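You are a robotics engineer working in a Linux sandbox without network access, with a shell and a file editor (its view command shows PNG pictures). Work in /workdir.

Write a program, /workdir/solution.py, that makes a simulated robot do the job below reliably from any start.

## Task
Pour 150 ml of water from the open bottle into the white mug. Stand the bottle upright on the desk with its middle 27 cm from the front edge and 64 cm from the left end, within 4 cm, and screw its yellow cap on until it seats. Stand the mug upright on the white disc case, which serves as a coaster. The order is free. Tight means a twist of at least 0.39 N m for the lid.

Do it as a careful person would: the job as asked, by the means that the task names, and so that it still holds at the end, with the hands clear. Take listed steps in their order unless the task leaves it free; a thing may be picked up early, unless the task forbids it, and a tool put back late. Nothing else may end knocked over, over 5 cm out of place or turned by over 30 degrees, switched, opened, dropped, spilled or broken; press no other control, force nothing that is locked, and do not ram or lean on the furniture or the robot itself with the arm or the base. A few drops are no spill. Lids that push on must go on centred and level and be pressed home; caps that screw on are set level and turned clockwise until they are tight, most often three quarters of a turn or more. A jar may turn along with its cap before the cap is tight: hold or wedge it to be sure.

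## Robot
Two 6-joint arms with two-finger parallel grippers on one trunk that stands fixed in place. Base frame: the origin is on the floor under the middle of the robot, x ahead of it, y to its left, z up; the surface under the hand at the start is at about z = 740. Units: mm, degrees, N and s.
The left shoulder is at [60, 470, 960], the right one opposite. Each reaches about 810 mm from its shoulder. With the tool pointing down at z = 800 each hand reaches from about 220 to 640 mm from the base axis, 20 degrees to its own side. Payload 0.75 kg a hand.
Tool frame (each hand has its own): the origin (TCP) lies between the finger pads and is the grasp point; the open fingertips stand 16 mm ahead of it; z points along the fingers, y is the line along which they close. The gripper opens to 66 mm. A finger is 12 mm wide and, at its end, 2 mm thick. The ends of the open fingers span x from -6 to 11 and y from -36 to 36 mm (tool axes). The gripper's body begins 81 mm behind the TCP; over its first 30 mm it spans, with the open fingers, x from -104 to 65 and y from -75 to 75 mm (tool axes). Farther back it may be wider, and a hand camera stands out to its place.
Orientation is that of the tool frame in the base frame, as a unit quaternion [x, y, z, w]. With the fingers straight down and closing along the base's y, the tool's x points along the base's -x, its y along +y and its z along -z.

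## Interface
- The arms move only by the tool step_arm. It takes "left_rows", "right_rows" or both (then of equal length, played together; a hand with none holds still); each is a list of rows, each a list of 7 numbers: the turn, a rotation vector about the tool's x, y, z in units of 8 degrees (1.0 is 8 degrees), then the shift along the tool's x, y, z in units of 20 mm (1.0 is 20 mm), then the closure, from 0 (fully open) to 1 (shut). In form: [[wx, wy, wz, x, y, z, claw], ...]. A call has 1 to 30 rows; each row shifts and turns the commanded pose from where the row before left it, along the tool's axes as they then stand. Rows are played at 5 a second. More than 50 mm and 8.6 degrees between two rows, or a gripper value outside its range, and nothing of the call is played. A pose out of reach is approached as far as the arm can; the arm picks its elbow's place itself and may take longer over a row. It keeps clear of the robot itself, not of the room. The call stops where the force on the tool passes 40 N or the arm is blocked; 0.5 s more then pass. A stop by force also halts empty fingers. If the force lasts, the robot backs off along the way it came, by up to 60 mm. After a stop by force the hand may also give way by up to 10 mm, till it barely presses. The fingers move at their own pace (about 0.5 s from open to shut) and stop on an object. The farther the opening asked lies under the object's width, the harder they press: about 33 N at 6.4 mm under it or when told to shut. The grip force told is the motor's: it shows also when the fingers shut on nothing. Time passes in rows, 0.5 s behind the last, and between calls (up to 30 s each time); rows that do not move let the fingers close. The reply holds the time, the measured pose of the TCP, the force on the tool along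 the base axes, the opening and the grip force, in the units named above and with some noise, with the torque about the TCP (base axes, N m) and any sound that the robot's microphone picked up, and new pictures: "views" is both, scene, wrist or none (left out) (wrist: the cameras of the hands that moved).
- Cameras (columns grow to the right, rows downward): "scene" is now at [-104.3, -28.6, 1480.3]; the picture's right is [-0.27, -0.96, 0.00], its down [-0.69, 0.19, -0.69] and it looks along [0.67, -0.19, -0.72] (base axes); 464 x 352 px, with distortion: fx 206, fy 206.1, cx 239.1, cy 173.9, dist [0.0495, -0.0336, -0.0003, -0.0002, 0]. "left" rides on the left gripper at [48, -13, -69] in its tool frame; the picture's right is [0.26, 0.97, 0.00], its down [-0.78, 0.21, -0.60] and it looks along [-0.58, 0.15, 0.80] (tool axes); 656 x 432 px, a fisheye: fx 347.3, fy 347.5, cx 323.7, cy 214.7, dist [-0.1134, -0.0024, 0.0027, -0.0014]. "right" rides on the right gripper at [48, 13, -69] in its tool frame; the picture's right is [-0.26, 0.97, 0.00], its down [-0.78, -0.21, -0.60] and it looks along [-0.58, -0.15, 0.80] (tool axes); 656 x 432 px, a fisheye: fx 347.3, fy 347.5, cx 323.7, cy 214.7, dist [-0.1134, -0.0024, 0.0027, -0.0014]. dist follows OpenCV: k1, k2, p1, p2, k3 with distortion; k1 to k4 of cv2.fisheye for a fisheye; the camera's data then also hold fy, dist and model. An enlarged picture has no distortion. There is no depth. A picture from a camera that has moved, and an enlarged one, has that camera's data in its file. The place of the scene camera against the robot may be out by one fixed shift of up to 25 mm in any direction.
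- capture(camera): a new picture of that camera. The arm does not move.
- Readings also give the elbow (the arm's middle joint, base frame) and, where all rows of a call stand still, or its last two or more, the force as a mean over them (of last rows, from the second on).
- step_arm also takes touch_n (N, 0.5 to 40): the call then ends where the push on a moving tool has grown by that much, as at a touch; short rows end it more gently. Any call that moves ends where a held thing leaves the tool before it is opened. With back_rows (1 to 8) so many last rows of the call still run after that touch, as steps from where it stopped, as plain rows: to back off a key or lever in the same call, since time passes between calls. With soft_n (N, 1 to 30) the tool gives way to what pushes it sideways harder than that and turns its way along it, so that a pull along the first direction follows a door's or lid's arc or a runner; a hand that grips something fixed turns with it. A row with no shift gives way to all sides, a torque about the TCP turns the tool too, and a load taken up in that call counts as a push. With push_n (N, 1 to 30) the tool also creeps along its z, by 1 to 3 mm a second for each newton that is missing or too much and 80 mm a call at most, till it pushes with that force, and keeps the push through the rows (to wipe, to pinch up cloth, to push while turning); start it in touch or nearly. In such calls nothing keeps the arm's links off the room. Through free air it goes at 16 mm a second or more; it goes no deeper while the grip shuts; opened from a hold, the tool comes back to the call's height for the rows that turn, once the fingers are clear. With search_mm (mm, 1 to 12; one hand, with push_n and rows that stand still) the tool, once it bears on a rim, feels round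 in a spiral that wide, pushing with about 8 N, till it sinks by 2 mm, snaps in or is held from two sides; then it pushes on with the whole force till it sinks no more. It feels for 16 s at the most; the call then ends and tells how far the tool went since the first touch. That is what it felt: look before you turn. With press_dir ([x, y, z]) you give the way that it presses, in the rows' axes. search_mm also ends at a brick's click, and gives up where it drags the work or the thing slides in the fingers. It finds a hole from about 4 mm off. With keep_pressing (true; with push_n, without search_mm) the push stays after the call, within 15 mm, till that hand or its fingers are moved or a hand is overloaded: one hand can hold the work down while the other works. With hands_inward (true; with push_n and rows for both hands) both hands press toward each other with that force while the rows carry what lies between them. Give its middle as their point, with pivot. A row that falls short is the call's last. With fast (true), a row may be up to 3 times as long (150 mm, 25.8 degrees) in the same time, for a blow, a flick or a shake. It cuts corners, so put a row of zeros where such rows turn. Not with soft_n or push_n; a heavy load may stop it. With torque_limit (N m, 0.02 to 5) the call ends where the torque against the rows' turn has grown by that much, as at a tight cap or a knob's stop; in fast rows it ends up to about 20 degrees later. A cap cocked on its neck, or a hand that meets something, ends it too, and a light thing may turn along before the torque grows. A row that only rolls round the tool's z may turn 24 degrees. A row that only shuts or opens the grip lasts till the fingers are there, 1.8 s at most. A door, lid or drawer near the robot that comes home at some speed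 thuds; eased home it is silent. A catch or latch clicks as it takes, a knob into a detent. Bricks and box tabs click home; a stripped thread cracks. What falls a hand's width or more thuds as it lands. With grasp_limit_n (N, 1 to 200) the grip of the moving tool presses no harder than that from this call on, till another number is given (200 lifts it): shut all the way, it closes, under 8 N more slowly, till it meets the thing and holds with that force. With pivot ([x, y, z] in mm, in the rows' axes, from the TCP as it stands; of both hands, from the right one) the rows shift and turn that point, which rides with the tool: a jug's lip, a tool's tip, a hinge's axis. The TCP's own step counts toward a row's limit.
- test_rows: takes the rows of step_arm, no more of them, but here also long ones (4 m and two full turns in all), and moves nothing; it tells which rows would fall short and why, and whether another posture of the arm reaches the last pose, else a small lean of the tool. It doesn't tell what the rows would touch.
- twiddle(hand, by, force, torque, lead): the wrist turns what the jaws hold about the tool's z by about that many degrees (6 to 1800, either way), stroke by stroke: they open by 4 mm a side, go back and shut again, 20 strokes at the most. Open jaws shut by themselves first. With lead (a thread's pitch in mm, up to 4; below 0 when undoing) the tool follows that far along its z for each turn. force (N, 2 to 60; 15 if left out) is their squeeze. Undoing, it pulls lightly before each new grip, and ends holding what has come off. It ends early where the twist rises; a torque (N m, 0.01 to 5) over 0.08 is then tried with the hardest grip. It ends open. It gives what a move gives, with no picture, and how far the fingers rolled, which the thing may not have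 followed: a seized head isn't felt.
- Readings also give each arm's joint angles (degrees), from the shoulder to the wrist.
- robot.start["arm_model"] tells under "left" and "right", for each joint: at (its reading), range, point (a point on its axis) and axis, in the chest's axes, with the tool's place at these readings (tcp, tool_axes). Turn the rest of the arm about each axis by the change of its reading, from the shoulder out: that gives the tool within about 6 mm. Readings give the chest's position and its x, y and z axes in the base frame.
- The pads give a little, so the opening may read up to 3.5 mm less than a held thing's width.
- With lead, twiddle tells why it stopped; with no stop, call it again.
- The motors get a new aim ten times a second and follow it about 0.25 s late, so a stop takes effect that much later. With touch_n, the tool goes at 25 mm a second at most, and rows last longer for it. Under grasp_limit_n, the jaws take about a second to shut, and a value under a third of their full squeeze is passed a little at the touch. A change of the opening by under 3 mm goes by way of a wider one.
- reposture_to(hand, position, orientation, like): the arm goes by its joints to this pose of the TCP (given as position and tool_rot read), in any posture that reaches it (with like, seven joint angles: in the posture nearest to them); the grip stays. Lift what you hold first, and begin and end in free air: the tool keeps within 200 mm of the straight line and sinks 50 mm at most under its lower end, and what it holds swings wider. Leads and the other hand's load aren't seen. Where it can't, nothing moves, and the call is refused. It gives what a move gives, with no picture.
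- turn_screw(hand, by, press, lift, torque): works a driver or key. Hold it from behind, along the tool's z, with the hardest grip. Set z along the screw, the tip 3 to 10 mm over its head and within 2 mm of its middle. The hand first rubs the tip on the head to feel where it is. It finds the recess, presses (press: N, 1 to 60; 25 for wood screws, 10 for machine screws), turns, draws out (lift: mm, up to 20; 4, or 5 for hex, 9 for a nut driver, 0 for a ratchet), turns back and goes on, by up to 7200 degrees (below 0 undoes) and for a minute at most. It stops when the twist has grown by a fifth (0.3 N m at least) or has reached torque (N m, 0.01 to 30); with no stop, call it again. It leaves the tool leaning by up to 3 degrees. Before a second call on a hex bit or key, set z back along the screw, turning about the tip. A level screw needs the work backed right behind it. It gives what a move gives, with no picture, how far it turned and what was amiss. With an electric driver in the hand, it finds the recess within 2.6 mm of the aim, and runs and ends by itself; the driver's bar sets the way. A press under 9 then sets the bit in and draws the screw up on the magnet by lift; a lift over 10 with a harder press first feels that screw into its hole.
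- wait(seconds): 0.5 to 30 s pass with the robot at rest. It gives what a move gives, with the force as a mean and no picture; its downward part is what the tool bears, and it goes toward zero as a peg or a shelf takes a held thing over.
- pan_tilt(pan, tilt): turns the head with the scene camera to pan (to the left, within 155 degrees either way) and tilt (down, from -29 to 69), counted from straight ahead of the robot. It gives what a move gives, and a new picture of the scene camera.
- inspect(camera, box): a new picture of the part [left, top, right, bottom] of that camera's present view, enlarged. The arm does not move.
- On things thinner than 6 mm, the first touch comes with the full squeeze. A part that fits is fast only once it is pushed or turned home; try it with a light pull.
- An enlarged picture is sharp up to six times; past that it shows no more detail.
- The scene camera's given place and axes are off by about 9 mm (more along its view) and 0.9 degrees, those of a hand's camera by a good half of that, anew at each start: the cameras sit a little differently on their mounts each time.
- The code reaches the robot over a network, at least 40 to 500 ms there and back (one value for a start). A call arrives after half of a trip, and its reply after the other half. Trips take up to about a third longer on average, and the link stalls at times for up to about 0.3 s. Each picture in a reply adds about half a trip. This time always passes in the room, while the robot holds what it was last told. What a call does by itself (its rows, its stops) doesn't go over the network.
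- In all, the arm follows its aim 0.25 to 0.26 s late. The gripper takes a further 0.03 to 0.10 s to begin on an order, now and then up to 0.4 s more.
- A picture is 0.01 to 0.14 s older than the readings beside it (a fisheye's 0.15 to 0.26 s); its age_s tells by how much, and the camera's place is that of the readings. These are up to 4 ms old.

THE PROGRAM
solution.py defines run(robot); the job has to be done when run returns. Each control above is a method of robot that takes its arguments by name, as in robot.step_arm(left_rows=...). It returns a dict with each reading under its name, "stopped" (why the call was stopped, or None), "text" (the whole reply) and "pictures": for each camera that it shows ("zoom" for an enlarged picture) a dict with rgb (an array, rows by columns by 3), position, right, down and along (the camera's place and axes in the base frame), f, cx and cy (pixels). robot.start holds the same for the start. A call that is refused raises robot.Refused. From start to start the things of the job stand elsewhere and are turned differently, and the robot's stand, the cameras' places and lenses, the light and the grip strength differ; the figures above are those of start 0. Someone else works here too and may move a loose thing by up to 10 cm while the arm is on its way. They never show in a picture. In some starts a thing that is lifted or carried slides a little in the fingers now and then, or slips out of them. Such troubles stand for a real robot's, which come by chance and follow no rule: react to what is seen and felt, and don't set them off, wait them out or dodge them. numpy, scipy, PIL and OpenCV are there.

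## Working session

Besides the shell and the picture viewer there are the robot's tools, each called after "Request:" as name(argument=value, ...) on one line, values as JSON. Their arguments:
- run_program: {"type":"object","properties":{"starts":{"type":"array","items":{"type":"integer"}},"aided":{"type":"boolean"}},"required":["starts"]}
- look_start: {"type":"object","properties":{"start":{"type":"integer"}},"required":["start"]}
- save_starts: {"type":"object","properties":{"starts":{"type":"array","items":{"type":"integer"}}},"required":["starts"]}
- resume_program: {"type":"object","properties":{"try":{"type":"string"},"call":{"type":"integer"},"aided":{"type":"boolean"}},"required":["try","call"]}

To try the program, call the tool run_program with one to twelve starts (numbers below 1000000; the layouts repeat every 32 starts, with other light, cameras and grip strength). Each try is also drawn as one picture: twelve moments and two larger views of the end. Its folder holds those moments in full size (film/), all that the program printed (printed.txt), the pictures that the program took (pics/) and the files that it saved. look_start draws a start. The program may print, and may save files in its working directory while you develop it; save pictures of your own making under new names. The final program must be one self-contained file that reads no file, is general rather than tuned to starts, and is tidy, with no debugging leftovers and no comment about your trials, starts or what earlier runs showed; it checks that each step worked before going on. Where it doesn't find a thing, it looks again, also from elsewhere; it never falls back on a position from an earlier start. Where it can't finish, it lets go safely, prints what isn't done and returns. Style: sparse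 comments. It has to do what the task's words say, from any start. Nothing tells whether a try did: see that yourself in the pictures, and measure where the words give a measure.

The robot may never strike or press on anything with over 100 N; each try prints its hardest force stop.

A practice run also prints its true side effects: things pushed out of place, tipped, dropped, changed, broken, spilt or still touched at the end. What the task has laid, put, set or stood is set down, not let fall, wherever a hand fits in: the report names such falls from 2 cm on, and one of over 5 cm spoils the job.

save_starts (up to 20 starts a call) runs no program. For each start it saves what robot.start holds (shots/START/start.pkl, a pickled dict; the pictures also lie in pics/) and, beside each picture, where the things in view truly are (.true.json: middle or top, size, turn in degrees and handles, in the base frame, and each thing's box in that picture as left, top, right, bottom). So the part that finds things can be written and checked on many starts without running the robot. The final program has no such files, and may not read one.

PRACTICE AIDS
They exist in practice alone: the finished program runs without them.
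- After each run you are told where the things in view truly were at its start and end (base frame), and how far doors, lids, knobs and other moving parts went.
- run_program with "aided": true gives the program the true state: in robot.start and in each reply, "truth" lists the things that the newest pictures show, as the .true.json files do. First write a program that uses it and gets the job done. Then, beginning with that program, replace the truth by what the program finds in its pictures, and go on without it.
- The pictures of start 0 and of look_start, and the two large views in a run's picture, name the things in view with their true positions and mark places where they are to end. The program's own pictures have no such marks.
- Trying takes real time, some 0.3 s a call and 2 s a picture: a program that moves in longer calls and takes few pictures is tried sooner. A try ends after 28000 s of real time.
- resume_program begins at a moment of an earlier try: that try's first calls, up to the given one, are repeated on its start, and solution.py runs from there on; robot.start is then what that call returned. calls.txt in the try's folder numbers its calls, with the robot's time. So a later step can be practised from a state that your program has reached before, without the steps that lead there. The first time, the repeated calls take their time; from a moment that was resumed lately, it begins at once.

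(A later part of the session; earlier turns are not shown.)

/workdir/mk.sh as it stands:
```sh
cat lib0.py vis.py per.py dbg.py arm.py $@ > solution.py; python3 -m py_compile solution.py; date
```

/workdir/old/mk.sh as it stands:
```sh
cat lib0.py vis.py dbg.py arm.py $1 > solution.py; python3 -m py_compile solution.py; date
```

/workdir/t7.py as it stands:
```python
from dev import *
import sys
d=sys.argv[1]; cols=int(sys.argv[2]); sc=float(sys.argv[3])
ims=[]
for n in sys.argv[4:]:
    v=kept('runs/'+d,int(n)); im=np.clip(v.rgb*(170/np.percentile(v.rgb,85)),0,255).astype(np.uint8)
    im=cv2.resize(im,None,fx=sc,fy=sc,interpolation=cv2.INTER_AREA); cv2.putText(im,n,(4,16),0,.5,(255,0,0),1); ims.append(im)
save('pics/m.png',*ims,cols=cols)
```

```bash
cd /workdir && ls runs/034_start100/pics | head -8; ls runs/034_start100/pics | wc -l; cat runs/034_start100/pics/$(ls runs/034_start100/pics | grep json | sed -n 30p); echo; cat runs/034_start100/printed.txt; cat dev.py; grep -n "log\|keep" job.py arm.py per.py | head -60
```

```text
000_left.json
000_left.png
000_right.json
000_right.png
000_scene.json
000_scene.png
002_zoom.json
002_zoom.png
328
{"position": [-102.8, -0.1, 1476.9], "right": [-0.001, -1.0, 0.0], "down": [-0.7423, 0.0008, -0.6701], "along": [0.6701, -0.0007, -0.7423], "f": 1471.7, "cx": -115.2, "cy": -131.8, "age_s": 0.016}
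pour: the bottle has slid in the fingers
pour: the bottle has slid in the fingers
close_bottle: the left arm stopped: stopped in row 4 (left hand): the force on the tool passed its limit at 40 N (the readings are from after the stop); the commanded pose is now the measured one
stand_bottle: the bottle has slid in the fingers
Done, with about 151 ml in the mug.
import json,glob,os,pickle
exec(open('/workdir/lib0.py').read()+open('/workdir/vis.py').read()+open('/workdir/per.py').read())
from PIL import Image
np.set_printoptions(precision=2,suppress=True,linewidth=200)
def pic(f):
    j=json.load(open(f[:-4]+'.json')); j['rgb']=np.array(Image.open(f).convert('RGB')); return j
def load(f): return View(pic(f))
def pics(d,kind='zoom'): return sorted(glob.glob(f'{d}/pics/*_{kind}.png'))
def truth(d): return {t['name']:t for t in json.load(open(d+'/truth.json'))}
def recs(d): return [json.loads(l) for l in open(d+'/rec.txt')]
def grab(img,uv):
    uv=np.asarray(uv,np.float32)
    return cv2.remap(img,uv[...,0],uv[...,1],cv2.INTER_LINEAR)
def save(f,*ims,cols=None):
    cols=cols or len(ims)
    ims=[np.dstack([i]*3) if i.ndim==2 else i for i in ims]
    h=max(i.shape[0] for i in ims);w=max(i.shape[1] for i in ims)
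    M=np.zeros((h*((len(ims)+cols-1)//cols),w*cols,3),np.uint8)
    for k,i in enumerate(ims): M[h*(k//cols):h*(k//cols)+i.shape[0],w*(k%cols):w*(k%cols)+i.shape[1]]=np.clip(i,0,255)
    Image.fromarray(M).save(f)
def dots(img,uv,c=(255,0,0)):
    for u in np.asarray(uv).reshape(-1,2):
        if np.all(np.abs(u)<5000): cv2.circle(img,tuple(int(round(x*16)) for x in u),8,c,-1,cv2.LINE_AA,4)

def draw(v,shape,pose,im=None,c=(255,0,0)):
    if im is None: im=np.clip(v.rgb*(150/np.percentile(v.rgb,80)),0,255).astype(np.uint8)
    dots(im,outline(v,shape,pose)[1],c); return im
def kept(d,n):
    k=pickle.load(open(f'{d}/v{n:03d}.pkl','rb'))
    v=View(dict(position=k['p'],right=k['R'][:,0],down=k['R'][:,1],along=k['R'][:,2],f=k['K'][0,0],fy=k['K'][1,1],cx=k['K'][0,2],cy=k['K'][1,2],model=k['model'],dist=k['dist'],rgb=cv2.imdecode(k['png'],1)))
    v.side=k['side']
    if k['tool']: v.tool=Pose(*k['tool'][:2]); v.width=k['tool'][2]
    return v
job.py:79:        log('slid', slid, self.arm.width)
job.py:181:        log('desk', self.desk, 'goal', self.goal, 'from cap', self.goal - self.at[CAP].p)
job.py:224:        log('bias', arm.side, arm.bias)
job.py:225:        log_true(self.robot, 'bottle')
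job.py:239:        log_true(self.robot, 'bottle')
job.py:248:        log_true(self.robot, 'bottle')
job.py:257:                log('place', place, place - self.goal)
job.py:320:        log('pinch', way and (way.arm.side, *np.round(way[1:7])))
job.py:326:        log_true(self.robot, 'mug')
job.py:331:        log_true(self.robot, 'mug')
job.py:336:            log_true(self.robot, 'mug')
job.py:339:        log_true(self.robot, 'mug')
job.py:342:        log_true(self.robot, 'mug', 'disc case')
job.py:365:        log('watch', bottle.score, 'ring off', ring - guess(RING_LOW * UP), 'tilt', float(np.degrees(np.arccos(guess.up[2]))), float(np.degrees(np.arccos(bottle.up[2]))), 'rim', rim.score, rim.p - mug.p, 'level', level, score)
job.py:366:        log_true(self.robot, 'bottle')
job.py:410:            log('dose', tilt, float(np.degrees(np.arccos(hold.bottle().up[2]))))
job.py:411:            log_true(self.robot, 'bottle')
job.py:424:        log('gauge', level, score)
job.py:455:        log('cap rooms', roll, np.round(list(rooms.values())))
job.py:458:        log_true(self.robot, 'lid')
job.py:468:        log_true(self.robot, 'bottle')
job.py:480:        log('rim', rim, arm.pose.local(held.p))
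job.py:485:            log_true(self.robot, 'lid', 'bottle')
job.py:495:            log('sunk', arm.pose.p - seat.p)
job.py:496:            log_true(self.robot, 'lid', 'bottle')
job.py:512:                log('twist', turned, float(twists[-1]))
job.py:513:                log_true(self.robot, 'lid', 'bottle')
job.py:547:        log_true(self.robot, 'lid', 'bottle')
job.py:575:                log('=====', step.__name__)
job.py:580:                log('MISSED', trouble)
job.py:581:                log_true(self.robot, 'lid', 'bottle', 'mug')
arm.py:22:        keep(view)
arm.py:30:        log('   spot', kind.name, found.p, found.score)
arm.py:114:            log_move(self)
arm.py:121:        """Moves by the poses, keeping the lead that the command needs over the soft joints."""
arm.py:143:            log('JOLT')
arm.py:171:            log_move(self)
arm.py:244:        keep(view, self)
arm.py:254:        log('   cands', span, np.array([f.score for f in found]) * 100)
arm.py:256:        log('   see', kind.name, guess.p, guess.up[:2] * 57.3, guess.score, 'in tool', self.pose.local(guess(kind.high * UP)))
arm.py:268:            log('calib', self.side, found.score, (found.inverse() * Pose(view.p, view.R)).p - self.told.p)
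per.py:3:# least, sure: scores of a fit; posts: upright cylinders (x, top, radius) that the hands keep clear of
per.py:28:    lines = np.clip(cv2.morphologyEx(light, cv2.MORPH_BLACKHAT, np.ones((5, 5))) / 0.25, 0, 1)
```

```bash
cd /workdir && for s in 55 58 63; do grep -n "slid" runs/033_start$s/log.txt | head -20; done; grep -h "slid" runs/033_start*/log.txt | awk '{print $NF}' | sort -n | tr '\n' ' '
```

```text
148:slid 3.16 58.7
153:slid 2.75 58.7
234:slid 13.87 55.9
235:MISSED the bottle has slid in the fingers
294:slid 3.91 58.4
299:slid 3.94 58.4
507:slid 3.77 57.5
512:slid 7.79 57.0
109:MISSED the mug has slid in the fingers
176:slid 1.35 58.6
181:slid 1.26 58.6
318:slid 6.67 57.2
323:slid 6.68 57.2
651:slid 3.27 58.3
656:slid 3.52 58.3
90:slid 12.05 58.2
95:slid 13.89 58.2
96:MISSED the bottle has slid in the fingers
221:slid 1.73 58.5
226:slid 1.71 58.5
297:slid 3.15 58.4
302:slid 6.42 58.4
627:slid 1.7 57.9
632:slid 1.75 57.8
fingers fingers fingers 55.9 57.0 57.1 57.1 57.2 57.2 57.3 57.3 57.3 57.4 57.4 57.4 57.5 57.5 57.5 57.5 57.5 57.5 57.6 57.7 57.8 57.8 57.8 57.8 57.8 57.8 57.9 58.0 58.0 58.1 58.1 58.1 58.2 58.2 58.2 58.2 58.2 58.3 58.3 58.3 58.3 58.3 58.4 58.4 58.4 58.4 58.4 58.5 58.5 58.5 58.5 58.5 58.5 58.5 58.5 58.5 58.6 58.6 58.6 58.6 58.6 58.6 58.6 58.7 58.7 58.7 58.7 58.7 58.7 58.7 58.7 58.7 58.7 58.7 58.7 58.7 58.7 58.9 58.9 59.0 59.0 59.1 59.1 59.8 59.8 
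```

```bash
cd /workdir && sh mk.sh job.py
```

```text
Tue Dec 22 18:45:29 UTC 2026
```

Request:
run_program(starts=[100,101,105,106,108,109,110], aided=true)

```text
start 100: the program ran to its end; ended at 627 s after 461 calls; force stops 0; side effects: none; picture: runs/035_start100/film.png
truly, at the start (base frame, mm): water bottle middle [391.0, -63.0, 846.0], turned 32.0 degrees; mug middle [376.0, 63.0, 787.0], turned -109.0 degrees; left desk end top [465.0, -105.0, 740.0], turned -90.0 degrees; sealed white disc case middle [540.0, 0.0, 745.0], turned -90.0 degrees; lid middle [310.0, -200.0, 746.0], turned -90.0 degrees; sponge middle [588.0, -210.0, 756.0]; keyboard middle [465.0, -450.0, 753.0], turned -88.0 degrees
truly, at the end (base frame, mm): water bottle middle [397.0, -129.0, 846.0], turned -63.0 degrees; mug middle [544.0, -10.0, 798.0], turned -102.0 degrees; left desk end top [465.0, -105.0, 740.0], turned -90.0 degrees; sealed white disc case middle [538.0, 4.0, 745.0], turned -90.0 degrees; keyboard middle [465.0, -450.0, 753.0], turned -88.0 degrees; microfibre cloth middle [601.0, 329.0, 743.0], its own corners [[424.0, 487.0, 743.0], [445.0, 164.0, 744.0], [767.0, 178.0, 743.0], [747.0, 500.0, 745.0]], 100% lying open; black headphones middle [684.0, -350.0, 783.0], turned -90.0 degrees; lid middle [397.0, -129.0, 950.0], turned -1.0 degrees; sponge middle [588.0, -210.0, 756.0]; monitor middle [881.0, -584.0, 1087.0], turned to 0.0 degrees (shut 0.0, open -8.0); snack bar middle [715.0, -222.0, 750.0], turned -6.0 degrees; left earbud middle [702.0, -647.0, 753.0], turned -90.0 degrees; spare mains cable middle [818.0, -437.0, 746.0]; spare appliance plug middle [845.0, -372.0, 750.0], turned 25.0 degrees; spare mains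 cable middle [869.0, -427.0, 767.0]; first amplifier level knob middle [814.0, -623.0, 772.0], turned to 25.0 degrees (shut 0.0, open 270.0)
truly, parts that move: monitor turns from 0 (shut) to -8 (open) degrees: 0 at the start, 0 to 0 on the way, 0 at the end; first amplifier level knob turns from 0 (shut) to 270 (open) degrees: 25 at the start, 25 to 25 on the way, 25 at the end; second amplifier level knob turns from 0 (shut) to 270 (open) degrees: 50 at the start, 50 to 50 on the way, 50 at the end
pour: the bottle has slid in the fingers
close_bottle: the left hand's camera lost sight of the bottle
Done, with about 146 ml in the mug.

start 101: the program ran to its end; ended at 532 s after 370 calls; force stops 0; side effects: spilled 5 ml or g; something was spilt; picture: runs/035_start101/film.png
truly, at the start (base frame, mm): water bottle middle [408.0, -1.0, 846.0], turned 90.0 degrees; mug middle [375.0, 134.0, 787.0], turned -85.0 degrees; left desk end top [465.0, -55.0, 740.0], turned -90.0 degrees; sealed white disc case middle [540.0, 50.0, 745.0], turned -90.0 degrees; lid middle [310.0, -150.0, 746.0], turned -90.0 degrees; sponge middle [588.0, -160.0, 756.0]
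truly, at the end (base frame, mm): water bottle middle [402.0, -88.0, 846.0], turned 132.0 degrees; mug middle [557.0, 32.0, 798.0], turned 16.0 degrees; left desk end top [465.0, -55.0, 740.0], turned -90.0 degrees; sealed white disc case middle [535.0, 52.0, 745.0], turned -90.0 degrees; microfibre cloth middle [601.0, 379.0, 743.0], its own corners [[424.0, 537.0, 743.0], [445.0, 214.0, 744.0], [768.0, 228.0, 743.0], [747.0, 550.0, 745.0]], 100% lying open; keyboard middle [465.0, -400.0, 753.0], turned -88.0 degrees; lid middle [402.0, -88.0, 950.0], turned 63.0 degrees
truly, parts that move: monitor turns from 0 (shut) to -8 (open) degrees: 0 at the start, 0 to 0 on the way, 0 at the end; first amplifier level knob turns from 0 (shut) to 270 (open) degrees: 25 at the start, 25 to 25 on the way, 25 at the end
Done, with about 143 ml in the mug.

start 105: the program ran to its end; ended at 741 s after 487 calls; force stops 0; side effects: none; picture: runs/035_start105/film.png
truly, at the start (base frame, mm): water bottle middle [389.0, -94.0, 846.0], turned 139.0 degrees; mug middle [392.0, 33.0, 787.0], turned 180.0 degrees; left desk end top [465.0, -155.0, 740.0], turned -90.0 degrees; sealed white disc case middle [540.0, -50.0, 745.0], turned -90.0 degrees; lid middle [310.0, -250.0, 746.0], turned -90.0 degrees
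truly, at the end (base frame, mm): water bottle middle [384.0, -172.0, 846.0], turned 143.0 degrees; mug middle [513.0, -43.0, 798.0], turned -178.0 degrees; left desk end top [465.0, -155.0, 740.0], turned -90.0 degrees; sealed white disc case middle [542.0, -49.0, 745.0], turned -90.0 degrees; lid middle [384.0, -172.0, 950.0], turned 57.0 degrees; microfibre cloth middle [601.0, 279.0, 743.0], its own corners [[424.0, 437.0, 743.0], [445.0, 114.0, 744.0], [767.0, 128.0, 743.0], [747.0, 450.0, 745.0]], 100% lying open; keyboard middle [465.0, -500.0, 753.0], turned -88.0 degrees; sponge middle [588.0, -260.0, 756.0]; black headphones middle [684.0, -400.0, 783.0], turned -90.0 degrees
truly, parts that move: monitor turns from 0 (shut) to -8 (open) degrees: 0 at the start, 0 to 0 on the way, 0 at the end
seat_mug: the right hand's camera lost sight of the mug
seat_mug: the mug has slid in the fingers
Done, with about 145 ml in the mug.

start 106: the program ran to its end; ended at 524 s after 381 calls; force stops 0; side effects: none; picture: runs/035_start106/film.png
truly, at the start (base frame, mm): water bottle middle [404.0, 18.0, 846.0], turned 87.0 degrees; mug middle [398.0, 146.0, 787.0], turned -82.0 degrees; left desk end top [465.0, -55.0, 740.0], turned -90.0 degrees; sealed white disc case middle [540.0, 50.0, 745.0], turned -90.0 degrees; lid middle [310.0, -150.0, 746.0], turned -90.0 degrees
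truly, at the end (base frame, mm): water bottle middle [401.0, -69.0, 846.0], turned 91.0 degrees; mug middle [540.0, 38.0, 798.0], turned -102.0 degrees; left desk end top [465.0, -55.0, 740.0], turned -90.0 degrees; sealed white disc case middle [542.0, 49.0, 745.0], turned -90.0 degrees; microfibre cloth middle [601.0, 379.0, 743.0], its own corners [[424.0, 537.0, 743.0], [445.0, 214.0, 744.0], [767.0, 228.0, 743.0], [747.0, 550.0, 745.0]], 100% lying open; keyboard middle [465.0, -400.0, 753.0], turned -88.0 degrees; lid middle [401.0, -69.0, 950.0], turned 57.0 degrees
truly, parts that move: monitor turns from 0 (shut) to -8 (open) degrees: 0 at the start, 0 to 0 on the way, 0 at the end
Done, with about 151 ml in the mug.

start 108: the program ran to its end; ended at 318 s after 194 calls; force stops 0; side effects: none; picture: runs/035_start108/film.png
truly, at the start (base frame, mm): water bottle middle [404.0, -54.0, 846.0], turned -55.0 degrees; mug middle [381.0, 71.0, 787.0], turned -67.0 degrees; left desk end top [465.0, -105.0, 740.0], turned -90.0 degrees; sealed white disc case middle [540.0, 0.0, 745.0], turned -90.0 degrees; lid middle [310.0, -200.0, 746.0], turned -90.0 degrees
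truly, at the end (base frame, mm): water bottle middle [390.0, -127.0, 846.0], turned -79.0 degrees; mug middle [387.0, 96.0, 787.0], turned -9.0 degrees; left desk end top [465.0, -105.0, 740.0], turned -90.0 degrees; sealed white disc case middle [540.0, 0.0, 745.0], turned -90.0 degrees; keyboard middle [465.0, -450.0, 753.0], turned -88.0 degrees; black headphones middle [684.0, -350.0, 783.0], turned -90.0 degrees; sponge middle [588.0, -210.0, 756.0]; snack bar middle [715.0, -222.0, 750.0], turned -6.0 degrees; monitor middle [881.0, -584.0, 1087.0], turned to 0.0 degrees (shut 0.0, open -8.0); lid middle [310.0, -200.0, 746.0], turned -90.0 degrees; microfibre cloth middle [601.0, 329.0, 743.0], its own corners [[424.0, 487.0, 743.0], [445.0, 164.0, 744.0], [767.0, 178.0, 743.0], [747.0, 500.0, 745.0]], 100% lying open; left earbud middle [701.0, -647.0, 753.0], turned -90.0 degrees; spare mains cable middle [818.0, -438.0, 746.0]; spare appliance plug middle [845.0, -372.0, 750.0], turned 25.0 degrees
truly, parts that move: monitor turns from 0 (shut) to -8 (open) degrees: 0 at the start, 0 to 0 on the way, 0 at the end
seat_mug: the bottle has slid in the fingers
seat_mug: the mug has slid in the fingers
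seat_mug: the mug has slid in the fingers
seat_mug: the left hand's camera lost sight of the mug
Not done: standing the mug on the case; pouring the water; screwing the cap on; checking the mug; standing the bottle in its place

start 109: the program ran to its end; ended at 506 s after 364 calls; force stops 0; side effects: none; picture: runs/035_start109/film.png
truly, at the start (base frame, mm): water bottle middle [420.0, -29.0, 846.0], turned 150.0 degrees; mug middle [404.0, 76.0, 787.0], turned -178.0 degrees; left desk end top [465.0, -105.0, 740.0], turned -90.0 degrees; sealed white disc case middle [540.0, 0.0, 745.0], turned -90.0 degrees; lid middle [310.0, -200.0, 746.0], turned -90.0 degrees; sponge middle [588.0, -210.0, 756.0]
truly, at the end (base frame, mm): water bottle middle [386.0, -130.0, 846.0], turned 123.0 degrees; mug middle [530.0, -1.0, 798.0], turned 171.0 degrees; left desk end top [465.0, -105.0, 740.0], turned -90.0 degrees; sealed white disc case middle [541.0, -1.0, 745.0], turned -90.0 degrees; microfibre cloth middle [601.0, 329.0, 743.0], its own corners [[424.0, 487.0, 743.0], [445.0, 164.0, 744.0], [767.0, 178.0, 743.0], [747.0, 500.0, 745.0]], 100% lying open; keyboard middle [465.0, -450.0, 753.0], turned -88.0 degrees; lid middle [386.0, -130.0, 950.0], turned 31.0 degrees
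truly, parts that move: monitor turns from 0 (shut) to -8 (open) degrees: 0 at the start, 0 to 0 on the way, 0 at the end
Done, with about 148 ml in the mug.

start 110: the program ran to its end; ended at 629 s after 416 calls; force stops 3, the hardest at 40 N; side effects: none; picture: runs/035_start110/film.png
truly, at the start (base frame, mm): water bottle middle [406.0, -84.0, 846.0], turned -22.0 degrees; mug middle [414.0, 33.0, 787.0], turned -95.0 degrees; left desk end top [465.0, -155.0, 740.0], turned -90.0 degrees; sealed white disc case middle [540.0, -50.0, 745.0], turned -90.0 degrees; lid middle [310.0, -250.0, 746.0], turned -90.0 degrees
truly, at the end (base frame, mm): water bottle middle [395.0, -170.0, 846.0], turned -37.0 degrees; mug middle [567.0, -55.0, 798.0], turned 9.0 degrees; left desk end top [465.0, -155.0, 740.0], turned -90.0 degrees; sealed white disc case middle [535.0, -46.0, 745.0], turned -90.0 degrees; lid middle [395.0, -170.0, 950.0], turned 29.0 degrees; microfibre cloth middle [601.0, 279.0, 743.0], its own corners [[424.0, 437.0, 743.0], [445.0, 114.0, 744.0], [767.0, 128.0, 743.0], [747.0, 450.0, 745.0]], 100% lying open; keyboard middle [465.0, -500.0, 753.0], turned -88.0 degrees; sponge middle [588.0, -260.0, 756.0]; black headphones middle [684.0, -400.0, 783.0], turned -90.0 degrees
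truly, parts that move: monitor turns from 0 (shut) to -8 (open) degrees: 0 at the start, 0 to 0 on the way, 0 at the end
seat_mug: the mug isn't on the middle of the case
seat_mug: the right arm stopped: stopped in row 3 (right hand): the force on the tool passed its limit at 40 N (the readings are from after the stop); the commanded pose is now the measured one
Done, with about 151 ml in the mug.
```

```bash
cd /workdir; python3 lg.py 035_start101 '===== pour' 110 b
```

```text
===== pour
 spot bottle [400 -95.1 745] 0.6 v47
 spot mug [545 9.4 754] 0.91 v48
 spot cap [323 -168 730] 0.86 v50
place [300 -11.9 745] [-100 80 0]
 spot bottle [400 -95.5 744] 0.59 v51
 spot mug [544 9.4 755] 0.92 v52
 cands 55 [89.2 27.5 88.5 30.2 25.9 28.8 87.9 28.2 89.2 23.8 22 34.4]
 see bottle [377 -75.6 726] [0.3 2.6] 0.89 in tool [-100 3.9 84.9] v53
 spot bottle [400 -95.4 744] 0.57 v54
 cands 10 [83.4 37.8 83.4]
 see bottle [380 -76.5 727] [0.1 2.8] 0.83 in tool [-102 -2.4 43] v55
 cands 6 [60 19.2]
 see bottle [386 -82.8 728] [-0.3 4.1] 0.6 in tool [-66.4 -2.2 -14.6] v56
 cands 6 [52.4 18.1]
 see bottle [384 -78.1 729] [0.5 3.2] 0.52 in tool [-106 -0.5 -16.7] v57
 spot bottle [406 -96.8 740] 0.47 v58
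bias right [-18.2 18 -15.9]
 TRUE bottle [397, -81, 847] 77 0 [740, 953]
 cands 24 [46.6 45.7 35.7 27.8 35.4]
 see bottle [384 -77.1 750] [0.9 3] 0.47 in tool [-106 -1.1 -17.2] v59
slid 3.35 60
 cands 24 [49.9 26.8 35.2 16.4 26.5]
 see bottle [469 -131 764] [3.3 1.7] 0.5 in tool [-106 -0.8 -17.4] v60
slid 2.99 60
 TRUE bottle [480, -149, 874] 14 3 [766, 982]
 spot mug [544 9.3 756] 0.9 v61
watch 0.31 ring off [-17.7 -18.9 0] tilt 62.13 61.29 rim 0.88 [0.4 0.3 -0.7] level 36.35 0.05 v62
 TRUE bottle [569, -113, 880] 10 61 [800, 960]
watch 0.29 ring off [-16.2 -19.8 0] tilt 62.24 63.42 rim 0.73 [-0.1 0.2 -0.1] level 37.1 0.06 v63
 TRUE bottle [587, -93, 879] 11 61 [799, 960]
dose 80.5 80.5
 TRUE bottle [586, -87, 875] 10 79 [823, 926]
watch 0.28 ring off [-15.5 -19.9 0] tilt 63.41 64.06 rim 0.73 [0.1 0.3 -0.3] level 41.4 0.08 v64
 TRUE bottle [586, -95, 851] 11 62 [772, 931]
dose 82 81.83
 TRUE bottle [587, -86, 877] 10 81 [827, 926]
watch 0.27 ring off [-15.7 -20 0] tilt 63.73 64.37 rim 0.73 [-0.6 0.1 0.4] level 77.44 0.04 v65
 TRUE bottle [585, -95, 853] 11 63 [773, 932]
dose 83.5 83.38
 TRUE bottle [587, -86, 877] 10 82 [830, 923]
watch 0.27 ring off [-15.2 -20 0] tilt 63.46 62.95 rim 0.71 [0.5 0.3 -0.4] level 25.04 0.21 v66
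 TRUE bottle [586, -95, 853] 11 62 [773, 932]
dose 85 84.84
 TRUE bottle [587, -85, 876] 10 84 [832, 920]
watch 0.28 ring off [-15.6 -19.8 0] tilt 63.35 63.67 rim 0.77 [1.3 0.3 -1] level 32.87 0.83 v67
 TRUE bottle [587, -95, 853] 11 62 [774, 933]
dose 85.93 85.98
 TRUE bottle [587, -86, 877] 10 85 [835, 919]
watch 0.26 ring off [-15.8 -20.3 0] tilt 63.51 64.54 rim 0.77 [0.7 0.2 -0.8] level 38.56 0.94 v68
 TRUE bottle [586, -94, 855] 11 62 [775, 934]
dose 86.23 85.94
 TRUE bottle [587, -86, 878] 10 85 [836, 920]
watch 0.26 ring off [-14.5 -20.7 0] tilt 63.62 64.93 rim 0.72 [0.5 0.2 -0.9] level 40.94 0.87 v69
 TRUE bottle [587, -94, 855] 11 62 [776, 935]
 cands 24 [53.6 26.9 33.9 30.3 30.1]
 see bottle [482 -110 769] [3.5 2.5] 0.54 in tool [-105 -0.7 -17.9] v70
slid 3.25 59.7
 cands 24 [48.5 25.4 48.9 20.9 25.5]
 see bottle [284 1.3 773] [-2.8 2.9] 0.49 in tool [-106 -0.5 -18.3] v71
slid 3.44 59.7
 TRUE bottle [291, 2, 892] 91 2 [785, 1000]
 TRUE bottle [295, 3, 846] 91 0 [740, 953]
gauge 41.01 1 v72
===== close_bottle
 spot bottle [301 -12.4 744] 0.49 v74
 spot mug [546 9.5 753] 0.88 v75
 spot cap [323 -168 730] 0.88 v77
 spot bottle [302 -12.6 742] 0.51 v78
 spot mug [544 9.4 755] 0.9 v79
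 cands 55 [67.5 25.3 69.3 25 23.2 23.1 29.7 15.7 23.2 14.3 9 10.5]
 see bottle [330 12.9 743] [-0.9 0.3] 0.69 in tool [-94.5 44.7 58.3] v80
 spot bottle [302 -12.6 742] 0.51 v81
 cands 10 [67.2 65.6 33.6]
 see bottle [329 9.1 744] [-0.9 0.4] 0.67 in tool [-102 0.1 46.8] v82
 cands 6 [63 24.5]
 see bottle [322 8.4 745] [0.5 0.6] 0.63 in tool [-65.4 0.1 -11.6] v83
 cands 6 [55.2]
 see bottle [324 4 744] [-0 1.5] 0.55 in tool [-99.3 -0.2 -16.3] v84
 spot bottle [305 -13.3 743] 0.46 v85
bias left [20.6 17.3 -1.1]
 TRUE bottle [297, 2, 847] 91 0 [740, 954]
 spot bottle [306 -14.1 741] 0.47 v86
 cands 45 [69.5 70.9 70.9 68.1 70.9 70.9 69.5 70.9 68.2 8.8]
 see bottle's neck [309 -4.6 734] [0 0] 0.71 in tool [-29.5 -25.3 82.5] v87
 TRUE bottle [297, 1, 847] 91 0 [740, 954]
cap rooms -150 [17 11 20 13 7 20 20 20 20 20]
 spot cap [322 -168 730] 0.89 v88
 cands 40 [87.3 46.5 55.3 90.7 51.3 48.2 49.9 47.2 56.2]
 see cap [315 -157 739] [0.2 1.8] 0.91 in tool [13.4 15.2 71.3] v89
 cands 5 [84.7]
 see cap [313 -156 737] [-0.2 2.6] 0.85 in tool [-1.6 -1.4 41] v90
 cands 5 [79.4]
 see cap [313 -154 737] [-0.6 3.1] 0.79 in tool [0.5 -1.4 20.3] v91
 TRUE lid [311, -150, 747] -90 0 [740, 753]
 cands 4 [64.1]
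 see cap [314 -153 737] [-0.5 2.7] 0.64 in tool [-0.2 0.1 8.6] v92
 cands 4 [74]
 see cap [309 7.6 991] [-1.4 1.4] 0.74 in tool [-0.3 0.2 8.4] v93
rim [-0.2 -0 21.6] [-0 -0 21.4]
 cands 20 [49.8 49.4 49.1 49.1 13.3]
 see bottle's neck [307 -13.6 741] [-0.6 2.7] 0.5 in tool [-8.7 5.4 69.7] v94
 TRUE bottle [298, 1, 847] 91 0 [740, 953]
 TRUE lid [299, 0, 985] -79 1 [978, 992]
 cands 5 [61.1 63]
 see bottle's neck [306 -13.5 740] [-0.6 2.8] 0.63 in tool [1 0.4 53.8] v95
 TRUE bottle [298, 1, 847] 91 0 [740, 953]
 TRUE lid [298, 0, 972] -79 1 [965, 979]
 cands 4 [57.4]
 see bottle's neck [306 -13.8 740] [-0.6 3] 0.57 in tool [1.2 0.1 40.9] v96
```

```bash
cd /workdir && python3 lg.py 035_start108 '===== seat_mug' 170 b | grep -v "cands"
```

```text
===== seat_mug
 spot disc case [556 -11.6 734] 0.64 v17
 spot bottle [409 -64.6 747] 0.55 v19
 spot mug [381 76.5 745] 0.86 v20
 spot cap [327 -215 728] 0.85 v22
place [394 -138 746] [0 0 0]
 spot bottle [409 -64.8 748] 0.55 v23
 spot mug [381 76.3 746] 0.84 v24
 see bottle [408 -55.2 738] [-1.9 0.8] 0.86 in tool [-103 11.5 90.1] v25
 spot bottle [409 -64.7 747] 0.57 v26
 see bottle [407 -54.5 739] [-1.7 0.8] 0.76 in tool [-104 0.5 43.3] v27
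 see bottle [408 -54.3 740] [-1.6 0.5] 0.64 in tool [-66.8 -0.8 -11.9] v28
 see bottle [411 -51.1 740] [-2.1 -0.1] 0.53 in tool [-104 -0.7 -17.6] v29
 spot bottle [415 -65.7 745] 0.44 v30
bias right [-2.5 14.5 -6.6]
 TRUE bottle [407, -54, 847] -55 0 [740, 953]
 see bottle [409 -54.4 747] [-1.7 -0.5] 0.53 in tool [-88.4 -1.6 -19.5] v31
slid 17.02 57.3
MISSED the bottle has slid in the fingers
 TRUE bottle [404, -58, 854] -55 1 [747, 961]
 TRUE mug [381, 71, 787] -67 0 [740, 835] 
 TRUE lid [310, -200, 746] -90 0 [740, 753]
===== seat_mug
 spot disc case [556 -11.4 733] 0.65 v33
 spot bottle [410 -66.7 748] 0.59 v35
 spot mug [382 76.7 745] 0.89 v36
 spot cap [327 -215 728] 0.85 v38
place [394 -138 746] [0 0 0]
 spot bottle [410 -66.8 748] 0.57 v39
 spot mug [381 76.4 746] 0.81 v40
 see bottle [408 -57.2 738] [-1.8 0.7] 0.87 in tool [-103 3.4 76.4] v41
 spot bottle [410 -66.9 748] 0.56 v42
 see bottle [408 -57 739] [-1.7 0.8] 0.77 in tool [-101 0.1 43.7] v43
 see bottle [409 -56.6 739] [-1.6 0.5] 0.62 in tool [-67.6 0.2 -12.3] v44
 see bottle [411 -52.8 740] [-1.8 -0.1] 0.54 in tool [-104 -1.3 -16.9] v45
 spot bottle [414 -67.4 746] 0.46 v46
bias right [-3 14.5 -6.5]
 TRUE bottle [406, -56, 847] -55 0 [740, 953]
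 see bottle [412 -51 762] [-2.4 -1.6] 0.49 in tool [-103 -1.5 -20.6] v47
slid 2.4 58.2
 see bottle [396 -124 767] [-1.6 0.9] 0.46 in tool [-103 -1.1 -20.5] v48
slid 2.33 58.2
 TRUE bottle [392, -126, 874] -79 1 [767, 981]
 TRUE bottle [390, -127, 846] -79 0 [740, 953]
 spot disc case [554 -11.8 736] 0.96 v50
 spot bottle [395 -137 748] 0.53 v51
 spot mug [382 76.5 745] 0.85 v52
 spot bottle [395 -137 748] 0.5 v53
 spot mug [381 76.3 745] 0.88 v54
 see mug [370 77.1 748] [1.9 2.2] 0.51 in tool [-54 -5.6 119] v55
 spot mug [382 76.4 745] 0.85 v56
 spot disc case [554 -11.8 736] 0.96 v57
pinch ('left', (20), (7), (-102), (-45), (1), (44))
 see mug [370 82.9 748] [2.7 0.7] 0.58 in tool [42.8 -26.7 25.7] v58
 TRUE mug [375, 68, 789] -53 3 [738, 840] 
 TRUE mug [375, 64, 796] -40 0 [748, 844] 
MISSED the mug has slid in the fingers
 TRUE bottle [390, -127, 846] -79 0 [740, 953]
 TRUE mug [375, 64, 796] -40 0 [748, 844] 
 TRUE lid [310, -200, 746] -90 0 [740, 753]
===== seat_mug
 spot disc case [554 -11.8 736] 0.94 v60
 spot bottle [395 -137 747] 0.52 v62
 spot mug [375 59.2 745] 0.88 v63
 spot bottle [395 -137 747] 0.51 v64
 spot mug [376 59.3 743] 0.82 v65
 see mug [363 60.1 744] [1.7 2.6] 0.63 in tool [-60.4 4.6 126] v66
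 spot mug [376 59.3 743] 0.82 v67
 spot disc case [554 -11.8 736] 0.94 v68
pinch ('left', (18), (4), (-74), (-45), (1), (37))
 see mug [365 62.4 746] [2.4 2.8] 0.6 in tool [32.6 -24.7 23.8] v69
 TRUE mug [377, 56, 789] -35 3 [739, 839] 
 TRUE mug [380, 49, 792] -9 1 [744, 841] 
MISSED the mug has slid in the fingers
 TRUE bottle [390, -127, 846] -79 0 [740, 953]
 TRUE mug [380, 49, 792] -9 1 [744, 841] 
 TRUE lid [310, -200, 746] -90 0 [740, 753]
===== seat_mug
 spot disc case [554 -11.8 736] 0.91 v71
 spot bottle [395 -137 748] 0.51 v73
 spot mug [376 32.5 745] 0.85 v74
 spot bottle [395 -137 748] 0.5 v75
 spot mug [376 32.7 743] 0.81 v76
 see mug [358 38.8 740] [2.3 2.4] 0.6 in tool [-58.8 7.1 124] v77
 spot mug [378 32.4 741] 0.4 v78
 spot mug [376 46.6 742] 0.17 v80
 spot mug [380 32.4 738] 0.39 v81
 spot mug [407 31.9 744] 0.26 v82
 spot disc case [554 -11.8 736] 0.77 v83
pinch ('left', (14), (4), (-35), (-30), (1), (30))
 see mug [350 28.2 745] [5.3 3] 0.19 in tool [19.2 -39.1 31.1] v84
MISSED the left hand's camera lost sight of the mug
 TRUE bottle [390, -127, 846] -79 0 [740, 953]
 TRUE mug [387, 96, 787] -9 0 [740, 835] 
 TRUE lid [310, -200, 746] -90 0 [740, 753]
```

```bash
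cd /workdir && python3 lg.py 035_start110 '===== seat_mug>>pinch' 110 m 8 | grep -v "cands"
```

```text
L81 [435 139 940] err [0.9 2.1 -1.5] [0.5 0.3 0.4] F [4 -2 6] q [34 27 76 18 73 -81] w 43.8 
 see mug [415 64.5 733] [-0.1 -3.4] 0.59 in tool [-46.8 8.3 131] v39
 spot mug [403 54.7 747] 0.84 v40
 spot disc case [536 -44.8 736] 0.91 v41
pinch ('left', (16), (7), (-109), (-46), (1), (44))
L86 [442 42.8 878] err [-0.6 -0.1 -3.4] [0.2 0.4 -0.1] F [-18 14 2] q [36 43 70 45 63 -92] w 43.8 
 see mug [415 52.2 733] [-1.2 -1.2] 0.46 in tool [28.7 -29.8 36.7] v42
L91 [440 33.7 817] err [-0.1 -0.5 0.5] [-0.6 0.1 0.2] F [12 -7 6] q [36 48 73 51 56 -102] w 10.9 
 TRUE mug [413, 35, 788] -101 1 [739, 837] 
L97 [440 33.7 847] err [1.9 -1.5 -3.3] [-0.2 -0.2 -0.1] F [11 -10 -11] q [36 46 71 49 58 -98] w 8.5 
 TRUE mug [414, 29, 815] -95 5 [763, 868] 
L99 [464 21.1 847] err [2.3 -0.2 -1.7] [-0.2 -0 -0] F [9 -6 -10] q [37 46 71 49 50 -89] w 8.5 
 TRUE mug [441, 12, 817] -82 5 [764, 870] 
L101 [489 8.4 846] err [1.5 -0.9 4.6] [-0.7 -0.6 0] F [-7 6 -5] q [38 46 70 47 40 -76] w 8.4 
 TRUE mug [468, -6, 823] -69 5 [769, 877] 
L105 [513 -4.3 846] err [1.4 -0.9 6] [-0.5 -0.7 0] F [-9 8 1] q [40 48 66 38 33 -58] w 8.4 
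 TRUE mug [496, -24, 824] -57 6 [770, 878] 
L107 [538 -17 845] err [-1.2 0.8 1.2] [0.2 0.4 0] F [-19 19 1] q [42 51 60 22 30 -32] w 8.4 
 TRUE mug [521, -40, 819] -45 6 [766, 873] 
L109 [563 -29.6 845] err [1.2 1.1 0.5] [-0 -0 0.2] F [-25 26 -0] q [44 57 48 1 32 -3] w 4.5 
 TRUE mug [563, -64, 820] -20 18 [753, 887] 
 TRUE mug [563, -64, 820] -20 18 [753, 887] 
L112 [563 -29.6 845] err [4 -2.6 -10.2] [-1.3 -0.9 0.3] F [-0 1 6] q [45 59 48 1 29 -3] w 4.5 
L113 [567 -32.2 835] err [-0.7 -0.5 -1.8] [-0.1 0.5 0.2] F [-17 16 4] q [45 59 48 2 29 -3] w 43.5 
L114 [567 -32.2 915] err [-4.1 3 -41.6] [2.4 2.7 0.1] F [-4 4 -8] q [45 57 43 1 40 -2] w 43.5 
L115 [538 -4 1055] err [1.6 -2.4 -36.7] [2.2 2.7 0] F [-2 4 -10] q [45 43 41 1 55 -2] w 43.5 
L116 [400 470 1100] err [6.4 -1.4 -9.5] [-0.1 1.1 -0.5] F [15 0 6] q [0 -1 86 0 97 -0] w 43.5 
 TRUE mug [581, -59, 798] 8 0 [750, 845] 
 TRUE sealed white disc case [538, -48, 745] [142, 125, 10] -90 0 [740, 750]
 spot mug [552 -56.2 755] 0.88 v44
 spot disc case [533 -42.7 738] 0.82 v45
MISSED the mug isn't on the middle of the case
 TRUE bottle [396, -181, 846] -42 0 [740, 953]
 TRUE mug [581, -59, 798] 8 0 [750, 845] 
 TRUE lid [310, -250, 746] -90 0 [740, 753]
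===== seat_mug
 spot disc case [534 -42.8 737] 0.83 v47
 spot bottle [386 -175 746] 0.54 v49
 spot mug [552 -56.2 756] 0.89 v50
R128 [400 -470 1100] err [-0.3 0.9 -6.8] [0.1 1 0.1] F [-6 1 -5] q [0 -3 87 0 97 -0] w 44 
R129 [459 -130 1055] err [-0.2 -2.7 -7] [-0.7 0.7 -0.3] F [-21 -18 -12] q [40 34 43 -0 99 0] w 44 
 spot bottle [386 -175 746] 0.55 v51
 spot mug [550 -56.2 758] 0.87 v52
R132 [481 -112 941] err [-0.3 -1.6 -3.3] [-0.5 0.5 -0.2] F [4 2 7] q [40 40 54 -0 82 0] w 44 
 see mug [569 -74.9 749] [-1.2 3.5] 0.72 in tool [-87 -21.9 100] v53
 spot mug [551 -56.2 757] 0.81 v54
 spot disc case [532 -42.9 738] 0.86 v55
pinch ('right', (8), (1), (38), (40), (-1), (22))
R137 [592 -94.8 890] err [0.6 1 -3.6] [-0.2 0.2 0.3] F [-29 -21 -3] q [36 56 35 -3 68 -2] w 44 
 see mug [563 -68.7 748] [1.2 2.4] 0.59 in tool [17.2 42.8 36.3] v56
R140 [590 -90 826] err [1.5 1 0.4] [0.2 -0.1 0.5] F [-7 -3 5] q [36 60 39 -0 62 -3] w 6.2 
 TRUE mug [582, -61, 798] 8 1 [749, 847] 
R146 [590 -90 846] err [0 -0.3 -8.4] [-0.4 0.3 -0.2] F [-1 -1 0] q [36 59 37 -1 64 -2] w 6.2 | stopped in row 3 (right hand): the force on the tool passed its limit at 40
JOLT
R151 [590 -90 846] err [0.2 0.1 -6.2] [-0.1 0.5 0.2] F [18 13 -8] q [36 59 37 -0 65 -2] w 5.6 
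 TRUE mug [581, -62, 812] 8 1 [763, 860] 
R153 [575 -84.1 845] err [11.7 -5.6 -3.2] [-0.2 0.3 -0.9] F [-31 -22 -3] q [36 58 39 -0 64 -2] w 5.9 | stopped in row 2 (right hand): the force on the tool passed its lim
JOLT
R155 [575 -84.1 845] err [-2 -1.1 -17.8] [-1 1.2 0.2] F [5 3 1] q [37 57 43 -0 61 -2] w 5.8 | stopped in row 3 (right hand): the force on the tool passed its limit at 40 
MISSED the right arm stopped: stopped in row 3 (right hand): the force on the tool passed its limit at 40 N 
 TRUE bottle [396, -181, 846] -42 0 [740, 953]
 TRUE mug [564, -57, 798] 9 1 [749, 847] 
 TRUE lid [310, -250, 746] -90 0 [740, 753]
R157 [573 -85.2 827] err [2.6 1.8 -0.5] [0.6 -0.9 -0] F [1 1 5] q [37 57 44 -1 60 -2] w 5.8 
R158 [576 -83.4 826] err [-0.1 -0.2 -0.5] [0 0 0] F [2 2 4] q [37 57 44 -1 60 -2] w 43.7 
R159 [568 -89.5 906] err [-3.4 -2.8 -33] [-1.6 2.1 -0] F [8 6 -7] q [37 53 43 -1 68 -2] w 43.7 
R160 [522 -124 1055] err [1.3 0.5 -30.7] [-1.7 2.2 -0.1] F [-0 0 -9] q [37 37 44 -0 84 -3] w 43.7 
R161 [400 -470 1100] err [6.5 1.4 -11.1] [-0.2 1.5 0.5] F [17 0 5] q [0 -1 86 -0 97 -0] w 43.7 
===== seat_mug
 spot disc case [531 -40.8 738] 0.83 v58
 spot bottle [386 -175 746] 0.54 v60
 spot mug [540 -52.6 754] 0.87 v61
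===== pour
 spot bottle [386 -175 746] 0.54 v63
 spot mug [540 -52.6 754] 0.88 v64
 spot cap [307 -249 734] 0.79 v66
place [315 -99.8 747] [-70 70 0]
R173 [515 -406 1060] err [2.7 0.9 -15.4] [-0.6 2.1 0.2] F [14 3 -5] q [8 -2 136 -1 -42 0] w 65.8 
R174 [384 -292 1057] err [-1.2 -1 -3.9] [-0.4 0.8 -0.5] F [-12 1 0] q [-4 1 132 -85 -84 47] w 65.8 
 spot bottle [386 -175 746] 0.58 v67
 spot mug [538 -52.7 756] 0.89 v68
R177 [386 -286 862] err [-3 -0 -1.9] [0 0.6 0.1] F [-9 -2 9] q [-2 32 134 -84 -78 16] w 65.8 
 see bottle [374 -176 729] [1.6 2] 0.88 in tool [-93.6 25.5 101] v69
 spot bottle [386 -175 746] 0.56 v70
R180 [366 -231 849] err [1.6 -0.7 0.7] [0.4 -0.1 0.3] F [5 -1 4] q [10 32 135 -72 -74 14] w 65.8 
 see bottle [378 -175 731] [1.5 1.8] 0.8 in tool [-98.8 -1.5 46] v71
R183 [382 -169 903] err [-0.1 0.1 -2.1] [-0.3 0.4 -0.3] F [-11 -4 8] q [21 23 131 -66 -65 26] w 65.8 
R184 [382 -170 871] err [1.6 0.4 -0.4] [-0.3 0.3 -0.3] F [-6 -2 8] q [21 29 130 -64 -67 21] w 66 
 see bottle [383 -178 731] [0.9 2.3] 0.61 in tool [-65.1 -1.5 -12.7] v72
R188 [385 -173 834] err [-0.6 0.2 -1.8] [-0.3 0.5 -0.2] F [-6 -2 8] q [20 37 128 -62 -70 15] w 59.4 
 see bottle [384 -172 732] [1.2 0.9] 0.49 in tool [-105 -0.9 -17.5] v73
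 spot bottle [388 -176 744] 0.47 v74
bias right [-1.7 3.1 -15.2]
 TRUE bottle [396, -180, 847] -43 0 [740, 953]
R194 [385 -173 859] err [0.5 0.1 -5.9] [-0.4 0.6 -0.1] F [9 5 -18] q [20 32 129 -64 -68 18] w 59.2 
 see bottle [384 -172 753] [1.1 0.7] 0.51 in tool [-104 -0.9 -18.2] v75
slid 3.47 59.2
R196 [464 -197 857] err [1.1 -2.7 5.9] [0.6 -0.5 0.3] F [-6 -8 7] q [46 30 128 38 -59 -12] w 59.2 
 see bottle [465 -199 763] [2 -0.5] 0.52 in tool [-104 -0.5 -18] v76
slid 3.28 59.2
```

```bash
cd /workdir && ls runs/035_start101/film; python3 t7.py 035_start101 3 0.7 63 64 65 66 67 69 72 73
```

```text
00_0s.png
01_75s.png
02_135s.png
03_231s.png
04_288s.png
05_378s.png
06_450s.png
07_476s.png
08_482s.png
09_487s.png
10_491s.png
11_532s.png
```

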